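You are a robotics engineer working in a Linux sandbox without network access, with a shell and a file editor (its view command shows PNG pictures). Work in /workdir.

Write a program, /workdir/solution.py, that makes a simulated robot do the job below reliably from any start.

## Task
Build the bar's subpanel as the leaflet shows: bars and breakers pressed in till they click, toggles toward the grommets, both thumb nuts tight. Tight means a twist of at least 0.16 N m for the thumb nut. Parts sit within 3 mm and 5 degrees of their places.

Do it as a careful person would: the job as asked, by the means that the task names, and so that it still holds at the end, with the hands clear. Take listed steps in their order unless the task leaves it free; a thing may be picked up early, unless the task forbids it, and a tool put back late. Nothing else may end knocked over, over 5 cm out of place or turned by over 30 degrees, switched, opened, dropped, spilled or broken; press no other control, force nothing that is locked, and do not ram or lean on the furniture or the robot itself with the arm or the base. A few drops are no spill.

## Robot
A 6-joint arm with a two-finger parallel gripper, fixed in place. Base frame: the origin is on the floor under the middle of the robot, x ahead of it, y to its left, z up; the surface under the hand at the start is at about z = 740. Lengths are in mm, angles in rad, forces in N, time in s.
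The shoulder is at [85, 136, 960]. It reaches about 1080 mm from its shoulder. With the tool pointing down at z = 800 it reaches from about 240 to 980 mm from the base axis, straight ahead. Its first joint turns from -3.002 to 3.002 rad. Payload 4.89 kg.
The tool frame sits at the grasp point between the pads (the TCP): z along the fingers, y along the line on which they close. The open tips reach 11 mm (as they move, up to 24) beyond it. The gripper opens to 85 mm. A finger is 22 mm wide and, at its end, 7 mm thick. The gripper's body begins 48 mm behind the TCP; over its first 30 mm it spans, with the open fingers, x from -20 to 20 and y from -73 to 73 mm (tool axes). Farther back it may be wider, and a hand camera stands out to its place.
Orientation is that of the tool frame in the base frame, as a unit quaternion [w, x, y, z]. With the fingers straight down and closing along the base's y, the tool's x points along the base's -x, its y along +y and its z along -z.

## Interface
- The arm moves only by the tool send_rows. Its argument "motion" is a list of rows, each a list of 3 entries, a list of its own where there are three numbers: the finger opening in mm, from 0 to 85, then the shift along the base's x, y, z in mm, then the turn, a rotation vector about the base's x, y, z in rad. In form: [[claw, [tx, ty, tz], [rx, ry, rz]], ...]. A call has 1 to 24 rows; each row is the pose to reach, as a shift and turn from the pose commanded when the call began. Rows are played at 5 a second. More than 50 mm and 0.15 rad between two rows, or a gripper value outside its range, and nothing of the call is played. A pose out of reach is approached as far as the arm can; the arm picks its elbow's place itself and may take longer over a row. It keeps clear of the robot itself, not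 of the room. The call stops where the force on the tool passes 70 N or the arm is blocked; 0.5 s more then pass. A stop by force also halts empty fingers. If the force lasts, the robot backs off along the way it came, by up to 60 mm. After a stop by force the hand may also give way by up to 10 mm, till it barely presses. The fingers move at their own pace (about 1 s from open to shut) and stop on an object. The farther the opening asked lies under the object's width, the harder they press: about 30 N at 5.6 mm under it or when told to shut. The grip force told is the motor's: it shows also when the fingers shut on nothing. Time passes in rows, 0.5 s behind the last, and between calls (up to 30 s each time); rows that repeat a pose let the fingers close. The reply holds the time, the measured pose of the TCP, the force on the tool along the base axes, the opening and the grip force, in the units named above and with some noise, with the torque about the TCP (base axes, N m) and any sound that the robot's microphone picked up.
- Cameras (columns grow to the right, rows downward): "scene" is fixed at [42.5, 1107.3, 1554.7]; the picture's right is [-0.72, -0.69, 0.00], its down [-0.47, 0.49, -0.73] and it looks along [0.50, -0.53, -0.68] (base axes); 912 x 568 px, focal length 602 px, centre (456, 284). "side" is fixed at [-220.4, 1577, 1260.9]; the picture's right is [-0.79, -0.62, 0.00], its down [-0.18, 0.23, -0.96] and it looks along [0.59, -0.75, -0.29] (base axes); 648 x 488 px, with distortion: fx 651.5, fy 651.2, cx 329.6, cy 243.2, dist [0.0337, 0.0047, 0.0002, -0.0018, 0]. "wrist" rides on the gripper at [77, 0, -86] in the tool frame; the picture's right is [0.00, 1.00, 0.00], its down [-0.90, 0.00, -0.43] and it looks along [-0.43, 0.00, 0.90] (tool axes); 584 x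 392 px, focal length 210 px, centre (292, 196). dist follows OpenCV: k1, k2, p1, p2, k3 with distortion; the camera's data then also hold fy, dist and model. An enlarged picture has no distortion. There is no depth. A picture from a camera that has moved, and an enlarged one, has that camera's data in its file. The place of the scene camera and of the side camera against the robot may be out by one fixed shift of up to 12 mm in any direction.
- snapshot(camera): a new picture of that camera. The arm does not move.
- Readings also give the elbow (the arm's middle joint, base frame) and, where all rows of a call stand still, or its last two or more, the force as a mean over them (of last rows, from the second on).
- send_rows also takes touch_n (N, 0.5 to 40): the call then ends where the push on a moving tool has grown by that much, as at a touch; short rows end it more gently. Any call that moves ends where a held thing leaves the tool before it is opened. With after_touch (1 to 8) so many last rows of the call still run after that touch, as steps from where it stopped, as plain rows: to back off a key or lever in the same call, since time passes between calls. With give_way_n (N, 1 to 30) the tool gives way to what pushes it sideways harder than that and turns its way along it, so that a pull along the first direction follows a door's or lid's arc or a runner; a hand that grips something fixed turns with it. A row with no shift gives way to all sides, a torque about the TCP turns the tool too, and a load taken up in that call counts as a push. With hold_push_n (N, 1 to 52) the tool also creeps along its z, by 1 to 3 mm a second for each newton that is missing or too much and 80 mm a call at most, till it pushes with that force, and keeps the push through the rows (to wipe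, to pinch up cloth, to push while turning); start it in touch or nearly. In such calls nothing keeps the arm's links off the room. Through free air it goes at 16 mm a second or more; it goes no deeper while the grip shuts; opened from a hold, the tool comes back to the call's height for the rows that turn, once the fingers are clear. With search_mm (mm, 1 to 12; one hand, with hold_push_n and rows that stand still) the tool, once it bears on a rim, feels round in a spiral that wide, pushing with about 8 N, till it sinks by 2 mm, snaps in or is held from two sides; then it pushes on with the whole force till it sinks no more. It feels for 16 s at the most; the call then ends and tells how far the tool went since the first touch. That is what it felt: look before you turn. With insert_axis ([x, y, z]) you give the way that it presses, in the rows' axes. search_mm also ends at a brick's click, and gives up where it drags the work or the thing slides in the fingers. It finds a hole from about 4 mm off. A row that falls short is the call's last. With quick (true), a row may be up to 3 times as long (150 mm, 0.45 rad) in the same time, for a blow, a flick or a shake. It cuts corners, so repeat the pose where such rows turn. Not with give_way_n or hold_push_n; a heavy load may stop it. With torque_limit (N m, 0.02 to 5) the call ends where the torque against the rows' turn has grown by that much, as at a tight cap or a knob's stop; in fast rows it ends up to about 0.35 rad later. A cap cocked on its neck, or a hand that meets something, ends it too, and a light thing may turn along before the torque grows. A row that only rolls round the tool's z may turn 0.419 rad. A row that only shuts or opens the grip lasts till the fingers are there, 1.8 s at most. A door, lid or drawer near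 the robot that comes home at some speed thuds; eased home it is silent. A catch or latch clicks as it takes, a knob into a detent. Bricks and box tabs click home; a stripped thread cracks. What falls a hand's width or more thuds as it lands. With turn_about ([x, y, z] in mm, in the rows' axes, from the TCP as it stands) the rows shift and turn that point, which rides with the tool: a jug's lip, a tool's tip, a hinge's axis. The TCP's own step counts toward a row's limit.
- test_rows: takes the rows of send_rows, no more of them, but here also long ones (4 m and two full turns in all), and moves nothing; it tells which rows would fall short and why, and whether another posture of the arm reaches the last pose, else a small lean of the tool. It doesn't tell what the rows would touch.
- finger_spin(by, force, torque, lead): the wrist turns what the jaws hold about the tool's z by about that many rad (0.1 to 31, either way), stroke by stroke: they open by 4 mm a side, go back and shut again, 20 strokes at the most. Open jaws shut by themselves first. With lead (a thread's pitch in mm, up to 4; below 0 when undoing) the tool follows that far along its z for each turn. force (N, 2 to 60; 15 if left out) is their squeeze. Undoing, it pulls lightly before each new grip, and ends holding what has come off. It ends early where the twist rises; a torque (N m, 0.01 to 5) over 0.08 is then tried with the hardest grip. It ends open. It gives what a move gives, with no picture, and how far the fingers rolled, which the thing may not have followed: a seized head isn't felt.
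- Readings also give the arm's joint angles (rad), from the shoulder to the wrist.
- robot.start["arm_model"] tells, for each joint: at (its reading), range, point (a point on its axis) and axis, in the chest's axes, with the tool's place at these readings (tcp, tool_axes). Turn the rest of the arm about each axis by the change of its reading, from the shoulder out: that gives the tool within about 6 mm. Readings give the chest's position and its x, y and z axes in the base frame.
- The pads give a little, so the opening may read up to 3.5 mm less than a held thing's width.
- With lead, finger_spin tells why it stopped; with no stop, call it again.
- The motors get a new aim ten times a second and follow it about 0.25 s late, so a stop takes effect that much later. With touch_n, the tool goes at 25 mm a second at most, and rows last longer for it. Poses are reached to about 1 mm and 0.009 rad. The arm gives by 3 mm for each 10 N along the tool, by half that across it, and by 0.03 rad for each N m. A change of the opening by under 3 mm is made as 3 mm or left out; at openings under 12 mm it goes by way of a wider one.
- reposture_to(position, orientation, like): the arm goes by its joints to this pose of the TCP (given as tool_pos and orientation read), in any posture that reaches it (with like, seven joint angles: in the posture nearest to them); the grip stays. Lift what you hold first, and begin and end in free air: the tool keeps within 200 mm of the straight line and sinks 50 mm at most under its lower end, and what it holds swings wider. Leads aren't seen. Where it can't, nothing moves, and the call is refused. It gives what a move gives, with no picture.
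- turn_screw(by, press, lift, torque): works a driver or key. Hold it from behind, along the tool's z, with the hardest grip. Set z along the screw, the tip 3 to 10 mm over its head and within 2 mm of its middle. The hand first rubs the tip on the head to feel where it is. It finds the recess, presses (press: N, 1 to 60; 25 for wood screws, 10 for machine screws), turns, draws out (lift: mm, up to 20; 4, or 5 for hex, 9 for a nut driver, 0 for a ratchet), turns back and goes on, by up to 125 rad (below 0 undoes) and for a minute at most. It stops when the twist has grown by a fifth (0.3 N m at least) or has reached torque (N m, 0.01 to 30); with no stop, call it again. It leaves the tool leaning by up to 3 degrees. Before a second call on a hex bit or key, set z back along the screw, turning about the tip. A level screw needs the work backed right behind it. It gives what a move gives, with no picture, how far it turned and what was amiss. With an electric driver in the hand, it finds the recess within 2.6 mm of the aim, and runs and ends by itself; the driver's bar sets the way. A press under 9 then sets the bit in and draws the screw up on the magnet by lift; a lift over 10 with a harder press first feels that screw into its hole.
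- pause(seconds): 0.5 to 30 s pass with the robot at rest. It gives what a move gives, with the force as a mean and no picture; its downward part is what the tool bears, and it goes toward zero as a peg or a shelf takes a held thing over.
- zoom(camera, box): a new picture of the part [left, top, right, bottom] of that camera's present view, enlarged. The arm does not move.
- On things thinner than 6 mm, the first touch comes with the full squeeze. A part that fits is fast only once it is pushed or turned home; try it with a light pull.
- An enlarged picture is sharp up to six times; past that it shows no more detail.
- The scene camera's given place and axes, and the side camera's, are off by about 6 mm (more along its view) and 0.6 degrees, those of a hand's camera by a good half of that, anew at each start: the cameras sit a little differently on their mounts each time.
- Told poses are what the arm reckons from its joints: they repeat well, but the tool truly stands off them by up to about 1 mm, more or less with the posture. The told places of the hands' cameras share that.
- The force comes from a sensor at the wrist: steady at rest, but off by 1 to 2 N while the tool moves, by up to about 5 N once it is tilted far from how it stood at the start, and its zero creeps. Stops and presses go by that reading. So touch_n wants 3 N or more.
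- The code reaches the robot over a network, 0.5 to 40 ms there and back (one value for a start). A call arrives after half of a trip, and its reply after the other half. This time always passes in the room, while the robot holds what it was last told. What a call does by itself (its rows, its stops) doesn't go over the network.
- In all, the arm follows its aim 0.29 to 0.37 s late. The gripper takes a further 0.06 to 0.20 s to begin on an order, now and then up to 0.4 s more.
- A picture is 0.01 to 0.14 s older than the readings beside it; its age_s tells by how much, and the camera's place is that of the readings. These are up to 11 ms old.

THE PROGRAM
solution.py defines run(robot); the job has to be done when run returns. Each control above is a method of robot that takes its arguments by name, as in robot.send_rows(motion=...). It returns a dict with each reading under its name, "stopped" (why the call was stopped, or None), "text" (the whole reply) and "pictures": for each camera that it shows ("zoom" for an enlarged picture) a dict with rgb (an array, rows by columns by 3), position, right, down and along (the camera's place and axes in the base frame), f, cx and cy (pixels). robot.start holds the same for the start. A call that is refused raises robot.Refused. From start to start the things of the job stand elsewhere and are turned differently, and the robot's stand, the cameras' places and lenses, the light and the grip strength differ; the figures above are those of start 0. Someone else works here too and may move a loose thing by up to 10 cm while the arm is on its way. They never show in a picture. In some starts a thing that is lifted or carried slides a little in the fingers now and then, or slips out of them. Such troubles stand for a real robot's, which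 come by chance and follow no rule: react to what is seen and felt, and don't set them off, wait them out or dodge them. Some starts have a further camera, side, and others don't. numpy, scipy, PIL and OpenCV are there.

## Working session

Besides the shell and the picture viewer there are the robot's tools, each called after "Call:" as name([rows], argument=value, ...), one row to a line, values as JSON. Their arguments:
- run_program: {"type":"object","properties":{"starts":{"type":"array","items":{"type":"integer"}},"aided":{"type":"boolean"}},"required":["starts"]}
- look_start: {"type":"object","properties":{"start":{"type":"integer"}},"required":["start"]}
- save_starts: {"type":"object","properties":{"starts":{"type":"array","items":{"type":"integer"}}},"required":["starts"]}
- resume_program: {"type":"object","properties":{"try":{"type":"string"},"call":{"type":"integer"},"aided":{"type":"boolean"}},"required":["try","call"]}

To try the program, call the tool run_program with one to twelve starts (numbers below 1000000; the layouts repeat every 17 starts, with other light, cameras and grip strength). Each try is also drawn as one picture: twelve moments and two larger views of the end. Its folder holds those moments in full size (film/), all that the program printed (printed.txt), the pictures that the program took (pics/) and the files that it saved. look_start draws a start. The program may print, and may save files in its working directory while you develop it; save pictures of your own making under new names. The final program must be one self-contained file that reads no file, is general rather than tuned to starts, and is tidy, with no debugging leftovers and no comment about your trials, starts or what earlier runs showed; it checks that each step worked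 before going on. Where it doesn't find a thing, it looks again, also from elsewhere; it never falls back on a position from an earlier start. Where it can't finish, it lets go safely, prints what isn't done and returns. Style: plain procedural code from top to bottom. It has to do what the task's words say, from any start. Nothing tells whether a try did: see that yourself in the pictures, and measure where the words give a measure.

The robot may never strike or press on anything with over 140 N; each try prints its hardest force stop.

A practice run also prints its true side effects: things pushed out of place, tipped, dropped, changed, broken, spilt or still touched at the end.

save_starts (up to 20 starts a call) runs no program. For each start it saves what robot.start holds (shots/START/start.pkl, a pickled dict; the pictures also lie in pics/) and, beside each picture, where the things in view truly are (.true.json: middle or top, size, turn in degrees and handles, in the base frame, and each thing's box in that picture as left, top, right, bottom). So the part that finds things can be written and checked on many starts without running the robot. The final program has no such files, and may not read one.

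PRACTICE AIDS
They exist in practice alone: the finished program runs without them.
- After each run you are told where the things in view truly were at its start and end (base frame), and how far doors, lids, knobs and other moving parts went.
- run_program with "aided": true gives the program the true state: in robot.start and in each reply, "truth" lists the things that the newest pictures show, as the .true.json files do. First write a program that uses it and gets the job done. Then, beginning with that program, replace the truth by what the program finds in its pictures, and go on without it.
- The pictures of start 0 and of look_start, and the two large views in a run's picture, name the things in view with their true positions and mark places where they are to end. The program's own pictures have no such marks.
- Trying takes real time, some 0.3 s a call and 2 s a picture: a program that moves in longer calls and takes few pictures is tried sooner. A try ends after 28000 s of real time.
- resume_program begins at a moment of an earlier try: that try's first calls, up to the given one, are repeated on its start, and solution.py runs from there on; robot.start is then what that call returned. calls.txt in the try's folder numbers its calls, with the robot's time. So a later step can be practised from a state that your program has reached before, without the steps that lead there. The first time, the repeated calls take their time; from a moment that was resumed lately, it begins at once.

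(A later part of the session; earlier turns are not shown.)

```bash
cd /workdir; cat src/j_overview.py src/k_plan.py
```

```text
# ---------------------------------------------------------------- the first look round

NEAR_TILES = [(x, -170) for x in range(-400, 401, 200)] + [(x, 50) for x in range(400, -401, -200)]
FAR_TILES = [(-600, 50), (-600, -170), (-300, -390), (0, -390), (300, -390), (600, -170), (600, 50), (400, 270), (-400, 270)]


def begin(robot):
    S.robot, S.snaps, S.pops, S.latched = robot, 0, 0, []
    note(robot.start)
    measure_arm(robot.start)
    S.gap, S.held, S.things, S.bench, S.camera_error = 85.0, None, [], 740.0, np.zeros(6)
    S.camera_shift = robot.start["pictures"]["wrist"]["position"] - apply(S.tool, CAMERA)
    S.lens = make_view(robot.start["pictures"]["wrist"])
    S.mount = inv(S.tool) @ S.lens["pose"]
    # Till the bench has been surveyed, the hand keeps out of the whole layer in which things may stand.
    layer = [block((330, 1500), 1500, (0, 275), NOTHING)]
    S.clutter = np.vstack([boxes_of(layer, frame(rot("z", a), [*S.base[:2], S.bench])) for a in range(0, 360, 45)])
    S.spot = S.tool[:3, 3]
    S.boards, S.chance, S.variety = NO_BOXES, np.random.default_rng(0), 0.0


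def survey_enclosure():
    slide(raised(S.tool, max(0, S.bench + 380 - S.tool[2, 3])), 45)
    T = find_enclosure()
    middle, views = apply(T, [0, 0, 30]), []
    for turn, distance, slants in ((0, 410, (13, 26, 40)), (-110, 410, (13, 2, -10, -22)), (110, 410, (13, 2, -10, -22)),
                                   (0, 470, (42, 50))):
        if go_look(middle, distance, [outward(middle) + turn, outward(middle) + 0.7 * turn], slants):
            views.append(look(middle, 135))
    if not views:
        raise Trouble("the enclosure could not be seen from close by")
    S.box = dict(kind="enclosure", pose=calibrate(views, match_lengthwise(views[0], [T])[0]), placed=True)
    S.things, S.bench = [S.box], S.box["pose"][2, 3]
    return views


def calibrate_closely(views):
    """Betters the camera's calibration by views from close over the enclosure, between which only the last joint turns."""
    middle = apply(S.box["pose"], [0, -15, 30])
    for T in tool_poses(np.tile(middle + 95 * UP, (3, 1)), np.tile(-UP, (3, 1)), np.array([-2.0, 0.0, 2.0])):
        way = reachable(T, 2) and clearance([T], S.gap, obstacles())[0] > 12 and route(S.tool, T, S.gap, obstacles())
        if way and arrives(way):
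            views.append(look(middle, 110))
    old, before = S.box["pose"], S.camera_error  #D
    S.box["pose"] = calibrate(views, S.box["pose"])
    S.bench = S.box["pose"][2, 3]
    say("closely", len(views), step_of(old, S.box["pose"], np.eye(3), np.zeros(3)), before * [1, 1, 1, 57, 57, 57], S.camera_error * [1, 1, 1, 57, 57, 57])  #D


def look_over(spot):
    """From high above a spot: an enlarged and a whole picture, and whole ones from two places close by."""
    if not any(go_look(spot, distance, [outward(spot)]) for distance in (440, 520, 620)):
        return []
    views, start = [look(spot, 170), look()], S.tool
    for aside in ([0, 60, 0], [-60, 0, 0]):
        T = pulled_in(shifted(start, rot("z", outward(spot)) @ aside))
        if reachable(T) and clearance([T], S.gap, obstacles())[0] > 5:
            slide(T, 45)
            views.append(look())
    return views


def closer_look(thing):
    """Looks at a doubtful thing from right above and fits it anew."""
    middle = middle_of(thing)
    if any(go_look(middle, distance, [outward(middle)]) for distance in (400, 480, 600)):
        kind = KINDS[thing["kind"]]
        again = identify([look(middle, 1.2 * kind["radius"] + 20)], thing["kind"], np.array([*middle[:2], S.bench]),
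                         10 + kind["radius"] / 4, blockers_of(thing), kind["usual"] + kind["unusual"])
        say("closer", thing["kind"], thing["quality"], again and again["quality"])  #D
        thing.update(again or dict(quality=0))


def find_parts(views):
    """Adds the parts that are still missing, as far as the views show them; tells whether all are there."""
    for name, kind in KINDS.items():
        missing = sum(step[0] == name for step in STEPS) - sum(t["kind"] == name for t in others(S.box))
        if missing > 0:
            found = sightings(views, name, missing, blockers_of(), kind["usual"])[:missing + 2]
            if sum(t["quality"] > SURE for t in found) < missing:
                for thing in found:
                    if thing["quality"] <= SURE:
                        closer_look(thing)
            for thing in sorted(found, key=lambda t: -t["quality"])[:missing]:
                if thing["quality"] > LIKELY and not overlaps(thing, blockers_of()):
                    S.things.append(thing)
            say("found", name, [t["quality"] for t in found])  #D
    return len(S.things) == len(STEPS) + 1


def survey():
    """Finds the enclosure, the parts, what else stands about, and the stretch of bench that is sure to be there."""
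    enclosure_views = survey_enclosure()
    views, points = [], np.zeros((0, 3))
    for tiles in (NEAR_TILES, FAR_TILES, NEAR_TILES):
        groups = [group for x, y in tiles for group in [look_over(apply(S.box["pose"], [x, y, 0]))] if group]
        S.groups = groups  #D
        views += [view for group in groups for view in group[:2]]
        for group in groups:
            nearest = sorted((g[1] for g in groups), key=lambda v: np.linalg.norm(v["pose"][:3, 3] - group[1]["pose"][:3, 3]))
            points = np.vstack([points, depth_points(group[1], group[2:] + nearest[1:4])])
        S.boards = find_boards(points)
        if find_parts(views):
            break
    else:
        raise Trouble("not all parts were found")
    bars = sorted((t for t in S.things if t["kind"] == "bar"), key=lambda t: yellowness(views, t))
    S.things = others(*bars) + bars
    cover = next(t for t in S.things if t["kind"] == "cover")
    hulls = [boxes_of([block(115, 80, (-20, 110), NOTHING)], t["pose"]) for t in (S.box, cover)]
    for boxes, margin in ((np.vstack([S.boards] + hulls), 18), (thing_boxes(S.things), 8)):
        points = points[room_around(points, boxes) > margin]
    S.clutter = np.vstack([columns(points), boxes_of([block(100, 75, (-12, -2), NOTHING)], cover["pose"])])
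    corners = apply(S.box["pose"], [[x, y, 0] for x in (-115, 115) for y in (-80, 80)])
    S.free_bench = cv2.convexHull(np.array([middle_of(t) for t in S.things] + list(corners), np.float32)[:, :2].copy())
    calibrate_closely(enclosure_views)
# ---------------------------------------------------------------- choosing how to take a part and where to put it

SAFE_HEIGHT = 74  # no loose part stands higher


def open_gap(width):
    return min(85.0, width + 11)


def way_up(closing, up=UP):
    """The direction nearest to up in which fingers that close along this line can come and go."""
    return unit(up - (closing @ up)[..., None] * closing)


def hold_of(grip, z, tips):
    """For fingers along z with their tips at these offsets from the grip's centre: the share of a full hold, and its lever."""
    axis, (i, j) = grip["axis"], [k for k in range(3) if k != grip["axis"]]
    face = np.zeros((81, 3))
    face[:, [i, j]] = square(4, 1)[:, :2] / 4.5 * grip["half"][[i, j]]
    behind, aside = (((tips[:, None] - face) * way[..., None, :]).sum(-1) for way in (z, np.cross(np.eye(3)[axis], z)))
    touch = (behind > 0) & (behind < 30) & (np.abs(aside) < 11)
    area = 4 * grip["half"][i] * grip["half"][j]
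    lever = np.linalg.norm(touch @ face / (touch.sum(1, keepdims=True) + 1e-9), axis=1)
    return np.minimum(1, touch.mean(1) * area / min(area, 330)), lever


def pad_choices(grip, z, floors):
    """Places of the finger tips for fingers that point along z, with how well they hold, best first."""
    axis = grip["axis"]
    x = np.cross(np.eye(3)[axis], z)
    offsets = square(np.linalg.norm(np.delete(grip["half"], axis)) + 3, 1.5)
    tips = offsets[:, :1] * z + offsets[:, 1:2] * x
    for up, level in floors:
        tips = tips[(tips + grip["centre"]) @ up - 11 * abs(x @ up) - (grip["width"] / 2 + 12) * abs(up[axis]) >= level]
    share, lever = hold_of(grip, z, tips)
    merit = np.sqrt(share) - lever / 80 - np.abs(tips @ x) / 150 - np.abs(tips @ z) / 400
    order = np.argsort(-merit)
    order = order[share[order] > 0.22][:40]
    return grip["centre"] + tips[order], merit[order]


def grasps_of(name, ups, fitting):
    """The kind's grasps that work with each of these directions of the part up: (grip, tool in the part's frame, merit)."""
    kind = KINDS[name]
    key = (fitting, *np.round(np.ravel(ups) * 30).astype(int))
    if key in kind["grasps"]:
        return kind["grasps"][key]
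    own, found = boxes_of(kind["solids"], frame()), []
    bottoms = [-resting(kind["solids"], np.array([up, up, up]))[2, 3] for up in ups]
    for grip in kind["grips"]:
        if (fitting and not grip["fits"]) or abs(ups[0][grip["axis"]]) > 0.72 or abs(ups[1][grip["axis"]]) > 0.15:
            continue
        floors = [(ups[0], bottoms[0] + 1.4), (ups[1], bottoms[1] + (-1.8 if name == "bar" and not fitting else 2))]
        floors += [(UP, grip["floor"])] if grip["floor"] else []
        closing = np.eye(3)[grip["axis"]]
        for angle in np.arange(0, 360, 7.5):
            z = rot("xyz"[grip["axis"]], angle) @ np.roll(closing, 1)
            lean = max(np.degrees(np.arccos(np.clip(-z @ up, -1, 1))) for up in ups)
            if lean > (31 if fitting else 69):
                continue
            tips, merits = pad_choices(grip, z, floors)
            for y in (closing, -closing) if len(tips) else ():
                R = np.column_stack([np.cross(y, z), y, z])
                tools = np.array([frame(R, tip - z * tip_reach(grip["width"])) for tip in tips])
                free = least_gaps(tools, hand_boxes(grip["width"] + 2.4), own, 1)
                for lift in [0 * UP] + [way_up(closing, up) * height for up in ups for height in (12, 30)]:
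                    free = np.minimum(free, least_gaps(frame(None, lift) @ tools, hand_boxes(open_gap(grip["width"])), own, 1))
                chosen = []
                for k in np.flatnonzero(free > 0.75):
                    if len(chosen) < 2 and np.linalg.norm(tips[chosen] - tips[k], axis=1).min(initial=9) > 4:
                        chosen.append(k)
                found += [(grip, tools[k], merits[k] + grip["liking"] - lean / (40 if fitting else 150)) for k in chosen]
    if kind["alike"] > 2 and min(abs(up[2]) for up in ups) > 0.99:
        found = [(grip, frame(rot("z", a)) @ tool, merit) for grip, tool, merit in found for a in range(0, 180, 30)]
    kind["grasps"][key] = found
    return found


def room_for(tools, widths, world, lifts=(0, 14, 32, 60)):
    """The hand's clearance on its way down to each of the tool poses; far below zero for those out of reach."""
    room = np.where(reachable(tools, 2), 15.0, -99.0)
    for width in np.unique(widths):
        for lift in lifts:
            live = np.flatnonzero((widths == width) & (room > 0))
            if len(live):
                poses = tools[live]
                poses[:, :3, 3] += lift * way_up(poses[:, :3, 1])
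                poses = pulled_in(poses)
                room[live] = np.minimum(room[live], np.where(reachable(poses), clearance(poses, width, world), -99))
    return room


def ease(tools, room, least):
    """A merit for tool poses with this much room: clear of things, and not at the end of the arm's ranges."""
    joints, beyond, _ = solve_arm(tools)
    slack = np.minimum(joints - S.limits[:, 0], S.limits[:, 1] - joints)[:, [0, 3, 4, 5]].min(1)
    merit = np.sqrt(np.clip(room, 0, 12) / 12) + np.minimum(slack, 0.4) / 2 + np.minimum(-beyond, 20) / 100
    return np.where(room >= least, merit + S.chance.uniform(0, S.variety + 1e-6, len(room)), -np.inf)


def pick_choices(thing, pose, up, fitting, world):
    """The grasps with which the thing can be taken at this pose and turned that way up, best first."""
    grasps = grasps_of(thing["kind"], [pose[2, :3], up], fitting)
    if not grasps:
        return []
    tools = pose @ np.array([g[1] for g in grasps])
    gaps = np.array([open_gap(g[0]["width"]) for g in grasps])
    merits = ease(tools, room_for(tools, gaps, world), 3) + [g[2] for g in grasps]
    return [dict(thing=thing, grasp=grasps[k][1], skew=frame(), width=grasps[k][0]["width"], gap=gaps[k], merit=merits[k])
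            for k in np.argsort(-merits) if merits[k] > -np.inf]


def trial_grasps(grip, trials):
    """Grasps from rows of: angle about the closing line, side of the camera, depth and side offset of the tips, two skews.

    Gives the tool in the part's frame, the turn that the shutting pads give the part, and the share of a full hold.
    """
    closing = np.eye(3)[grip["axis"]]
    z = Rotation.from_rotvec(trials[:, :1] * closing).apply(np.roll(closing, 1))
    y = np.sign(trials[:, 1:2]) * closing
    x = np.cross(y, z)
    tips = trials[:, 2:3] * z + trials[:, 3:4] * x
    grasps, skews = np.tile(np.eye(4), (2, len(trials), 1, 1))
    grasps[:, :3] = np.stack([x, y, z, grip["centre"] + tips - z * tip_reach(grip["width"])], -1)
    skews[:, :3, :3] = Rotation.from_rotvec(trials[:, 4:5] * x + trials[:, 5:] * z).as_matrix()
    skews[:, :3, 3] = grip["centre"] - skews[:, :3, :3] @ grip["centre"]
    return grasps, skews, hold_of(grip, z, tips)[0]


def narrow_picks(thing, world):
    """For a part in a tight corner: each grip's grasp with the most room, sought among shallow and slightly skew ones too."""
    own, picks = boxes_of(KINDS[thing["kind"]]["solids"], frame()), []
    for grip in KINDS[thing["kind"]]["grips"]:
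        width, gap, reach = grip["width"], min(85, grip["width"] + 7), np.delete(grip["half"], grip["axis"]).max() + 6
        span = np.array([np.pi, 1, reach, reach, 0.15, 0.15])
        trials, best = S.chance.uniform(-span, span, (4000, 6)), None
        for spread in 0.75 ** np.arange(8):
            grasps, skews, share = trial_grasps(grip, trials)
            tools = thing["pose"] @ skews @ grasps
            live = np.flatnonzero((tools[:, 2, 2] < -0.4) & (np.abs(tools[:, 2, 1]) < 0.72) & (share > 0.22))
            live = live[lowest(placed(hand_boxes(width)[:2], tools[live])).min(1) > S.bench + 1.4]
            for poses, opening in ((grasps, width + 2.4), (skews @ grasps, gap)):
                live = live[least_gaps(poses[live], hand_boxes(opening), own, 1.5) > 0.75 + 0.7 * (opening == gap)] if len(live) else live
            if not len(live):
                break
            room = room_for(tools[live], np.full(len(live), gap), world)
            merits = np.minimum(room, 4) + 4 * np.sqrt(share[live]) - 6 * np.linalg.norm(trials[live, 4:], axis=1)
            k = merits.argmax()
            if room[k] > 0.8:
                best = dict(thing=thing, grasp=grasps[live[k]], skew=skews[live[k]], width=width, gap=gap, merit=merits[k] / 4)
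            leaders = trials[live[np.argsort(-merits)[:20]]]
            steps = S.chance.normal(size=(12 * len(leaders), 6)) * spread * [0.1, 0, 2, 2, 0.05, 0.05]
            trials = np.clip(np.vstack([leaders, np.repeat(leaders, 12, 0) + steps]), -span - [9, 0, 0, 0, 0, 0], span + [9, 0, 0, 0, 0, 0])
        picks += [best] if best else []
    return picks


def plan_fitting(thing, pose, place, world):
    """The best way to take the upright thing at this pose to its place in the enclosure."""
    kind = KINDS[thing["kind"]]
    picks = pick_choices(thing, pose, UP, True, world)[:60] if pose[2, 2] > 0.85 else []
    moves = [dict(pick, place=frame(rot("z", a), place)) for pick in picks for a in np.arange(kind["alike"]) * 360 / kind["alike"]]
    if not moves:
        return None
    tools = S.box["pose"] @ np.array([m["place"] @ m["grasp"] for m in moves])
    room = room_for(tools, np.array([min(85, m["width"] + 6) for m in moves]), world)
    room[~reachable(frame(None, kind["hover"] * UP) @ tools, 3)] = -99
    merits = ease(tools, room, 0.5) + [m["merit"] for m in moves]
    return moves[merits.argmax()] if merits.max() > -np.inf else None


def free_spots(thing, world, shunned=None):
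    """A few spots on the bench with much room round them, well within reach, and best not beyond the enclosure."""
    centre = S.box["pose"][:3, 3]
    points = ground_grid(centre, 700, 12).reshape(-1, 3)
    inside = np.array([cv2.pointPolygonTest(S.free_bench, p[:2].tolist(), True) for p in points])
    points, inside = points[inside > 8], inside[inside > 8]
    room = room_around(points + 8 * UP, world) - (0.75 if thing["kind"] != "cover" else 0.85) * KINDS[thing["kind"]]["radius"]
    radius = np.linalg.norm((points - S.base)[:, :2], axis=1)
    ways = np.linspace(middle_of(thing), points, 12)[1:]
    beyond = (np.abs(apply(inv(S.box["pose"]), ways)[..., :2]) < [125, 90]).all(-1).any(0)
    merit = np.minimum(room, 60) + np.minimum(inside, 50) / 4 - 20 * beyond
    merit -= np.maximum(radius - 720, 0) / 5 + np.maximum(450 - radius, 0) / 5
    merit[room < 8] = -np.inf
    if shunned is not None:
        merit[np.linalg.norm((points - shunned)[:, :2], axis=1) < 150] = -np.inf
    spots = []
    while len(spots) < 6 and merit.max() > -np.inf:
        spots.append(points[merit.argmax()])
        merit[np.linalg.norm(points - spots[-1], axis=1) < 45] = -np.inf
    return spots


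def plan_settings(thing, pose, rest, world, shunned=None):
    """Ways to take the thing at this pose and set it down on the bench in this rest, best first."""
    picks = pick_choices(thing, pose, rest[2, :3], False, world)
    return settings_for(thing, picks[:4] + picks[4::1 + len(picks) // 8], rest, world, shunned)


def settings_for(thing, picks, rest, world, shunned=None):
    """Ways to set the thing down in this rest when it is held in one of these ways, best first."""
    spots = free_spots(thing, world, shunned) if picks else []
    moves = [dict(pick, down=frame(rot("z", a), spot) @ rest) for pick in picks for spot in spots for a in range(0, 360, 20)]
    if not moves:
        return []
    tools = np.array([m["down"] @ m["grasp"] for m in moves])
    room = room_for(tools, np.array([open_gap(m["width"]) for m in moves]), world, (0, 25))
    around = least_gaps(np.array([m["down"] for m in moves]), boxes_of(KINDS[thing["kind"]]["solids"], frame()), world, 40)
    merits = ease(tools, np.minimum(room, around - 4), 4) + [m["merit"] for m in moves] + around / 100
    return [moves[k] for k in np.argsort(-merits) if merits[k] > -np.inf]


def rests_from(thing, pose):
    """The ways in which the thing may be set down: upright, or as it lies, or on a side."""
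    kind = KINDS[thing["kind"]]
    rests = [resting(kind["solids"], (rest @ frame(rot("z", a)))[:3, :3])
             for rest in [frame()] + kind["usual"] + kind["unusual"] for a in (0, 180)[:kind["alike"]]]
    rests = [rests[0], max(rests, key=lambda r: r[2, :3] @ pose[2, :3])] + rests[:(1 + len(kind["usual"])) * min(2, kind["alike"])]
    return [r for k, r in enumerate(rests) if all(r[2, :3] @ earlier[2, :3] < 0.98 for earlier in rests[:k])]


def plan_moves(thing, pose, place, world, stops):
    """The first move of a way to the thing's place with so many stops on the bench; None if there is none."""
    if stops == 0:
        return plan_fitting(thing, pose, place, world)
    for rest in rests_from(thing, pose)[:1 if stops == 1 else None]:
        moves = plan_settings(thing, pose, rest, world)
        for move in moves[:3] + moves[3::1 + len(moves) // 8]:
            if plan_moves(thing, move["down"], place, world, stops - 1):
                return move
    return None


def plan_fetching(thing, world, shunned=None):
    """A move that gets the thing out of a tight corner and onto a free spot; None if there is none."""
    picks = narrow_picks(thing, world)
    for rest in rests_from(thing, thing["pose"]):
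        level = [pick for pick in picks if abs(rest[2, :3] @ pick["grasp"][:3, 1]) < 0.2 and rest[2, :3] @ pick["grasp"][:3, 2] < -0.35]
        moves = settings_for(thing, level, rest, world, shunned)
        if moves:
            return moves[0]
    return None


def plan_directly(thing, place, world):
    """The first move of the shortest way to the thing's place with roomy grasps; None if there is none."""
    return next((move for stops in range(3) for move in [plan_moves(thing, thing["pose"], place, world, stops)] if move), None)


def moves_away(thing, shunned):
    """A few moves that take the thing to different spots, none of them near the shunned one."""
    world, spots = obstacles(thing), np.zeros((0, 3))
    for rest in rests_from(thing, thing["pose"])[1::-1]:
        for move in plan_settings(thing, thing["pose"], rest, world, shunned):
            if len(spots) < 3 and np.linalg.norm(spots - move["down"][:3, 3], axis=1).min(initial=99) > 60:
                spots = np.vstack([spots, move["down"][:3, 3]])
                yield move
    if not len(spots):
        yield from filter(None, [plan_fetching(thing, world, shunned)])


def plan_clearing(thing, planner):
    """A move that takes a loose neighbour away so that the planner finds a way for the thing; None if there is none."""
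    loose = [t for t in others(thing) if not t["placed"] and t["kind"] != "cover"]
    loose = sorted(loose, key=lambda t: np.linalg.norm(middle_of(t) - middle_of(thing)))[:4]
    for group in [[t] for t in loose] + [loose[:count] for count in range(2, len(loose) + 1)]:
        world = obstacles(thing, *group)
        for neighbour in group if planner(world) else ():
            for move in moves_away(neighbour, middle_of(thing)):
                if planner(np.vstack([world, thing_boxes([dict(neighbour, pose=move["down"])])])):
                    return move
    return None


def plan(candidates, place):
    """The next move toward getting one of these parts to its place; narrow grasps come last."""
    for stops in range(3):
        for thing in candidates:
            move = plan_moves(thing, thing["pose"], place, obstacles(thing), stops)
            if move:
                return move
    for thing in candidates:
        move = (plan_clearing(thing, lambda world: plan_directly(thing, place, world)) or plan_fetching(thing, obstacles(thing))
                or plan_clearing(thing, lambda world: narrow_picks(thing, world)))
        if move:
            return move
    raise Trouble("there is no room to take the " + candidates[0]["kind"])
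```

```bash
cd /workdir; cat build.sh w/ed.py; cat src/*.py | grep -v '#D$' | awk '{l=length($0); if(l>120)a++; if(l>130)b++; if(l>140)c++} END{print a,b,c}'; grep -n '.\{126,\}' src/*.py | grep -v '#D$'
```

```text
#!/bin/bash
# joins the pieces; optional extra files (development only) are appended. FINAL=1 strips the lines marked #D
cd /workdir
python3 - "$@" <<'PY'
import glob,sys,os
parts=[open(f).read().strip('\n') for f in sorted(glob.glob('src/*.py'))+sys.argv[1:]]
text='\n\n\n'.join(parts)+'\n'
if os.environ.get('FINAL'): text=''.join(l for l in text.splitlines(True) if not l.rstrip().endswith('#D'))
open('solution.py','w').write(text)
PY
def sub(f,a,b):
    f='/workdir/src/'+[g for g in __import__('os').listdir('/workdir/src') if g.startswith(f+'_')][0]
    s=open(f).read(); assert s.count(a)==1,(f,a,s.count(a))
    open(f,'w').write(s.replace(a,b))
def swap(f,name,new):
    import re
    f='/workdir/src/'+[g for g in __import__('os').listdir('/workdir/src') if g.startswith(f+'_')][0]
    s=open(f).read(); m=re.search(r'^def '+name+r'\(.*?(?=\n\n\n|\n*\Z)',s,re.S|re.M); assert m,(f,name)
    out=s[:m.start()]+new.strip('\n')+s[m.end():]
    open(f,'w').write(out.replace('\n\n\n\n\n\n','\n\n\n').rstrip('\n')+'\n')
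79 13 1
src/b_shapes.py:82:    return dict(axis=axis, centre=shape[:3], half=shape[3:6], width=2 * shape[3 + axis], floor=floor, fits=fits, liking=liking)
src/b_shapes.py:117:                     [grip(axis, 21.2, (s * 50.6, s * 57.4), (3, 20.5), 4.5, True, axis) for axis in (1, 0) for s in (-1, 1)],
src/c_edges.py:75:    keep = differs & (np.minimum(d0, d1) > reach - np.where(solids[owners, 6] < 0, 2.5, 4)) & ((m0 == owners) | (m1 == owners))
src/d_boxes.py:90:        return np.concatenate([least_gaps(some, shapes, boxes, limit) for some in np.array_split(poses, 1 + len(poses) // 60)])
src/e_search.py:79:        maps[GREY] = np.maximum((1 - vivid) * ramp(value, 0.15, 0.35) * ramp(value, 1.0, 0.85), 0.7 * ramp(rgb.min(2), 225, 245))
src/e_search.py:178:    rays = np.concatenate([(pixels - view["centre"]) / view["f"], np.ones(pixels.shape[:-1] + (1,))], -1) @ view["pose"][:3, :3].T
src/f_arm.py:28:    swing = np.arctan2(out[..., 1], out[..., 0]) - np.arcsin(np.minimum(1, S.wrist_side / np.hypot(out[..., 0], out[..., 1])))
src/f_arm.py:106:    positions = np.column_stack([S.base[0] + mixed[:, 0] * np.cos(mixed[:, 1]), S.base[1] + mixed[:, 0] * np.sin(mixed[:, 1]), mixed[:, 2]])
src/h_survey.py:29:    return max((refine([view], "enclosure", T @ frame(None, [x, 0, 0]), height=5) for T in poses for x in range(-72, 73, 12)),
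src/i_parts.py:10:              * unit(v["pose"][:3, 3] - point)[2] ** 2 * np.sqrt(v["f"] / np.linalg.norm(v["pose"][:3, 3] - point)) for v in views]
src/i_parts.py:88:            warp = other_lens @ partner["pose"][:3, :3].T @ (drop * to_ray - np.outer(eye - partner["pose"][:3, 3], to_ray[2]))
src/i_parts.py:91:            agreement = 2 * (local_mean(seen * grey) - level * mean) / (local_mean(seen * seen) - level * level + spread + 2e-5)
src/i_parts.py:121:        span = [end + s * np.clip(420 - (high - low), 5, 70 if s * (end - work) > 0 else 25) for s, end in ((-1, low), (1, high))]
src/i_parts.py:129:    cells, cell_of, counts = np.unique(np.floor(points[:, :2] / 10).astype(int), axis=0, return_inverse=True, return_counts=True)
src/i_parts.py:135:            solids.append(block(*np.percentile(inside[:, :2], [10, 90], axis=0).T + [-1.5, 1.5], (S.bench, top + 2), NOTHING))
src/j_overview.py:100:            nearest = sorted((g[1] for g in groups), key=lambda v: np.linalg.norm(v["pose"][:3, 3] - group[1]["pose"][:3, 3]))
src/k_plan.py:16:    """For fingers along z with their tips at these offsets from the grip's centre: the share of a full hold, and its lever."""
src/k_plan.py:67:                    free = np.minimum(free, least_gaps(frame(None, lift) @ tools, hand_boxes(open_gap(grip["width"])), own, 1))
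src/k_plan.py:131:    """For a part in a tight corner: each grip's grasp with the most room, sought among shallow and slightly skew ones too."""
src/k_plan.py:143:                live = live[least_gaps(poses[live], hand_boxes(opening), own, 1.5) > 0.75 + 0.7 * (opening == gap)] if len(live) else live
src/k_plan.py:150:                best = dict(thing=thing, grasp=grasps[live[k]], skew=skews[live[k]], width=width, gap=gap, merit=merits[k] / 4)
src/k_plan.py:153:            trials = np.clip(np.vstack([leaders, np.repeat(leaders, 12, 0) + steps]), -span - [9, 0, 0, 0, 0, 0], span + [9, 0, 0, 0, 0, 0])
src/k_plan.py:162:    moves = [dict(pick, place=frame(rot("z", a), place)) for pick in picks for a in np.arange(kind["alike"]) * 360 / kind["alike"]]
src/k_plan.py:178:    room = room_around(points + 8 * UP, world) - (0.75 if thing["kind"] != "cover" else 0.85) * KINDS[thing["kind"]]["radius"]
src/k_plan.py:218:    rests = [rests[0], max(rests, key=lambda r: r[2, :3] @ pose[2, :3])] + rests[:(1 + len(kind["usual"])) * min(2, kind["alike"])]
src/k_plan.py:238:        level = [pick for pick in picks if abs(rest[2, :3] @ pick["grasp"][:3, 1]) < 0.2 and rest[2, :3] @ pick["grasp"][:3, 2] < -0.35]
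src/k_plan.py:247:    return next((move for stops in range(3) for move in [plan_moves(thing, thing["pose"], place, world, stops)] if move), None)
src/k_plan.py:283:        move = (plan_clearing(thing, lambda world: plan_directly(thing, place, world)) or plan_fetching(thing, obstacles(thing))
src/l_hands.py:40:        best = max(best, (quality * min(1, visible / 0.3) - distance_between(T, was) / (1200 if in_the_open else 150), T), key=lambda f: f[0])
src/l_hands.py:65:    if facing < (0.3 if name == "bar" else 0.5) or not in_picture(view, pixels).all() or hidden(view, points[2], blockers).any():
src/m_fit.py:10:    T, quality, visible = fit([view], "enclosure", S.box["pose"], [2.5, 1.6, 1.1, 0.8], (1, 1, 0.5, 0.05, 0.05, 0.15), blockers)
src/m_fit.py:18:    view = look([held_middle(), apply(S.box["pose"], move["place"][:3, 3])], np.clip(KINDS[S.held["kind"]]["radius"] + 15, 55, 110))
src/m_fit.py:42:    One that stops too high has slid in the fingers or landed on a rim; from a rim it is lifted and tried a little to the side.
src/m_fit.py:92:    T, quality, _ = max((fit([view], thing["kind"], shifted(inv(to_box) @ thing["pose"], z * UP), [3, 2, 1.3, 0.9], (3, 3, 5, 3, 3, 3),
src/m_fit.py:101:        thing["pose"] = shifted(thing["pose"], sight * np.clip(aside[:2] @ sight[:2] / (sight[:2] @ sight[:2] + 0.01), -6, 6))
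src/n_again.py:19:        poses = [frame(R, middle) @ shifted(T, -middle) for R in Rotation.from_rotvec(grid * 1.5 * size / kind["radius"]).as_matrix()]
src/n_again.py:35:    grids = [np.unique(np.rint((on_level(v, project(v, cells), centre[2]) - centre) / step), axis=0, return_inverse=True) for v in views]
src/n_again.py:50:    merits = [np.mean([likeness(v, name, [T], square(step, step), step, blockers, False).max() for v in views]) for T in poses]
src/n_again.py:78:    """The work seen from high above, or from the same place as before, with the poses that the things are thought to have."""
src/n_again.py:178:    for tile in sorted(apply(S.box["pose"], [(x, y, 0) for x, y in NEAR_TILES + FAR_TILES]), key=lambda p: np.linalg.norm(p - spot)):
```

```bash
cd /workdir; cp -r src w/src_025b; cat > w/wrap.py <<'EOF'
import ast,glob,io,tokenize,sys
LIM=120
def wrap(text):
    lines=text.split('\n')
    toks=list(tokenize.generate_tokens(io.StringIO(text).readline))
    stack=[];cands={}
    for i,t in enumerate(toks):
        row=t.start[0]
        prev=toks[i-1]
        if stack and prev.end[0]==row and t.type not in (tokenize.NL,tokenize.COMMENT):
            pen=None
            if t.string=='for': pen=0
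            elif t.string in('if','or','and') : pen=0.3
            elif prev.string==',' and t.string not in ')]': pen=0.5
            if pen is not None: cands.setdefault(row,[]).append((len(stack)+pen,t.start[1],stack[-1][1]+1))
        if t.type==tokenize.OP and t.string in '([{': stack.append(t.start)
        if t.type==tokenize.OP and t.string in ')]}': stack.pop()
    for row,l in enumerate(lines,1):
        if len(l)>LIM and not l.endswith('#D'):
            ok=[(p-c/400,c,ind) for p,c,ind in cands.get(row,[]) if c<=LIM and ind+len(l)-c<=LIM and c-ind>18 and ind<62]
            if ok:
                p,c,ind=min(ok)
                lines[row-1]=l[:c].rstrip()+'\n'+' '*ind+l[c:]
                print(lines[row-1]) if '-v' in sys.argv else 0
    return '\n'.join(lines)
for f in sorted(glob.glob('/workdir/src/*.py')):
    s=open(f).read(); n=wrap(s)
    assert ast.dump(ast.parse(s))==ast.dump(ast.parse(n))
    if '-w' in sys.argv: open(f,'w').write(n)
EOF
python3 w/wrap.py -v | cut -c1-125
```

```text
        solids += [block(21.2, (s * 50.6, s * 57.4), (2, 20.5), BLACK),
                   block(114.8, (s * 23.2, s * 79.9), (0, 3), GREY),
    return dict(axis=axis, centre=shape[:3], half=shape[3:6], width=2 * shape[3 + axis], floor=floor, fits=fits,
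                liking=liking)
    "grommet": kind_of(grommet_solids(), (ORANGE, ORANGE, 20, 14), [np.eye(3), rot("x", 90)],
                       [rot("y", 90), rot("x", 180)],
                     [grip(axis, 21.2, (s * 50.6, s * 57.4), (3, 20.5), 4.5, True, axis) for axis in (1, 0)
                      for s in (-1, 1)],
    keep = differs & (np.minimum(d0, d1) > reach - np.where(solids[owners, 6] < 0, 2.5,
                                                            4)) & ((m0 == owners) | (m1 == owners))
                           block((-60, -30), 19, (-120, -72), BLACK), block((30, 80), 10, (-124, -100), BLACK)],
                          frame()))
        return np.concatenate([least_gaps(some, shapes, boxes, limit)
                               for some in np.array_split(poses, 1 + len(poses) // 60)])
    return np.vstack([NO_BOXES] + [boxes_of(KINDS[t["kind"]]["solids"], t["pose"])
                                   for t in things if t["pose"] is not None])
        maps[GREY] = np.maximum((1 - vivid) * ramp(value, 0.15, 0.35) * ramp(value, 1.0, 0.85),
                                0.7 * ramp(rgb.min(2), 225, 245))
        layer = np.where(paints > 0, paints,
                         12 + np.rint(np.arctan2(along[:, 0], -along[:, 1]) / np.pi * 6).astype(int) % 6)
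        means = (member @ maps[layer[shown, None], v,
                               u] / 255 + 0.15 * unseen) / (member.sum(1, keepdims=True) + unseen)
    rays = np.concatenate([(pixels - view["centre"]) / view["f"], np.ones(pixels.shape[:-1] + (1,))],
                          -1) @ view["pose"][:3, :3].T
    score *= ndimage.uniform_filter(painted(view, outer, pixels),
                                    int(around / step) | 1) ** (1 + (outer != WHITE)) + 0.01
    positions = np.column_stack([S.base[0] + mixed[:, 0] * np.cos(mixed[:, 1]),
                                 S.base[1] + mixed[:, 0] * np.sin(mixed[:, 1]), mixed[:, 2]])
        least = np.minimum(least, (room_around(spheres.reshape(-1, 3),
                                               tall).reshape(len(poses), -1) - ARM_RADII).min(1))
    return max((refine([view], "enclosure", T @ frame(None, [x, 0, 0]), height=5) for T in poses
                for x in range(-72, 73, 12)),
        return np.concatenate([edge_errors(dict(v, pose=nudged(v["told"], x[6:])), nudged(T, x[:6]), t)
                               for v, t in seen])
        seen = [(v, terms) for v, P in zip(views, singles)
                for terms in [edge_terms(v, kind, P, window, NO_BOXES)] if terms]
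            state = state - np.linalg.solve(J.T @ (J * weights[:, None]) + prior,
                                            J.T @ (weights * errors) + prior @ state)
              * unit(v["pose"][:3, 3] - point)[2] ** 2 * np.sqrt(v["f"] / np.linalg.norm(v["pose"][:3, 3] - point))
              for v in views]
    return least_gaps(thing["pose"][None], boxes_of(KINDS[thing["kind"]]["solids"], frame()), without_pins(boxes),
                      0)[0] < -4
        span = [end + s * np.clip(420 - (high - low), 5, 70 if s * (end - work) > 0 else 25)
                for s, end in ((-1, low), (1, high))]
    cells, cell_of, counts = np.unique(np.floor(points[:, :2] / 10).astype(int), axis=0, return_inverse=True,
                                       return_counts=True)
            solids.append(block(*np.percentile(inside[:, :2], [10, 90], axis=0).T + [-1.5, 1.5], (S.bench, top + 2),
                                NOTHING))
FAR_TILES = [(-600, 50), (-600, -170), (-300, -390), (0, -390), (300, -390), (600, -170), (600, 50), (400, 270),
             (-400, 270)]
    for turn, distance, slants in ((0, 410, (13, 26, 40)), (-110, 410, (13, 2, -10, -22)),
                                   (110, 410, (13, 2, -10, -22)),
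            nearest = sorted((g[1] for g in groups),
                             key=lambda v: np.linalg.norm(v["pose"][:3, 3] - group[1]["pose"][:3, 3]))
                    free = np.minimum(free, least_gaps(frame(None, lift) @ tools, hand_boxes(open_gap(grip["width"])),
                                                       own, 1))
                found += [(grip, tools[k], merits[k] + grip["liking"] - lean / (40 if fitting else 150))
                          for k in chosen]
    return [dict(thing=thing, grasp=grasps[k][1], skew=frame(), width=grasps[k][0]["width"], gap=gaps[k],
                 merit=merits[k])
                live = live[least_gaps(poses[live], hand_boxes(opening), own,
                                       1.5) > 0.75 + 0.7 * (opening == gap)] if len(live) else live
                best = dict(thing=thing, grasp=grasps[live[k]], skew=skews[live[k]], width=width, gap=gap,
                            merit=merits[k] / 4)
            trials = np.clip(np.vstack([leaders, np.repeat(leaders, 12, 0) + steps]), -span - [9, 0, 0, 0, 0, 0],
                             span + [9, 0, 0, 0, 0, 0])
    moves = [dict(pick, place=frame(rot("z", a), place)) for pick in picks
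             for a in np.arange(kind["alike"]) * 360 / kind["alike"]]
    moves = [dict(pick, down=frame(rot("z", a), spot) @ rest) for pick in picks for spot in spots
             for a in range(0, 360, 20)]
    around = least_gaps(np.array([m["down"] for m in moves]), boxes_of(KINDS[thing["kind"]]["solids"], frame()), world,
                        40)
        level = [pick for pick in picks if abs(rest[2, :3] @ pick["grasp"][:3, 1]) < 0.2
                 and rest[2, :3] @ pick["grasp"][:3, 2] < -0.35]
    return next((move for stops in range(3)
                 for move in [plan_moves(thing, thing["pose"], place, world, stops)] if move), None)
        move = (plan_clearing(thing, lambda world: plan_directly(thing, place, world))
                or plan_fetching(thing, obstacles(thing))
        T, quality, visible = fit([view], thing["kind"], start, [4, 2.5, 1.5, 0.9, 0.7], freedom, blockers,
                                  S.tool[:3, :3])
        best = max(best, (quality * min(1, visible / 0.3) - distance_between(T, was) / (1200 if in_the_open else 150),
                          T), key=lambda f: f[0])
    T, quality, visible = fit([view], "enclosure", S.box["pose"], [2.5, 1.6, 1.1, 0.8], (1, 1, 0.5, 0.05, 0.05, 0.15),
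                              blockers)
    view = look([held_middle(), apply(S.box["pose"], move["place"][:3, 3])],
                np.clip(KINDS[S.held["kind"]]["radius"] + 15, 55, 110))
    T, quality, _ = max((fit([view], thing["kind"], shifted(inv(to_box) @ thing["pose"], z * UP), [3, 2, 1.3, 0.9],
                             (3, 3, 5, 3, 3, 3),
        for axis, lean in [("y", 0)] + [(axis, s * lean) for axis in "xy" for s in (-1, 1)
                                        for lean in (4, 8, 13, 20, 28)]:
        poses = [frame(R, middle) @ shifted(T, -middle)
                 for R in Rotation.from_rotvec(grid * 1.5 * size / kind["radius"]).as_matrix()]
    grids = [np.unique(np.rint((on_level(v, project(v, cells), centre[2]) - centre) / step), axis=0,
                       return_inverse=True) for v in views]
    merits = [np.mean([likeness(v, name, [T], square(step, step), step, blockers, False).max() for v in views])
              for T in poses]
    change = np.maximum(ndimage.minimum_filter(old, (3, 3, 1)) - new,
                        new - ndimage.maximum_filter(old, (3, 3, 1))).max(2)
    for tile in sorted(apply(S.box["pose"], [(x, y, 0) for x, y in NEAR_TILES + FAR_TILES]),
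                       key=lambda p: np.linalg.norm(p - spot)):
```

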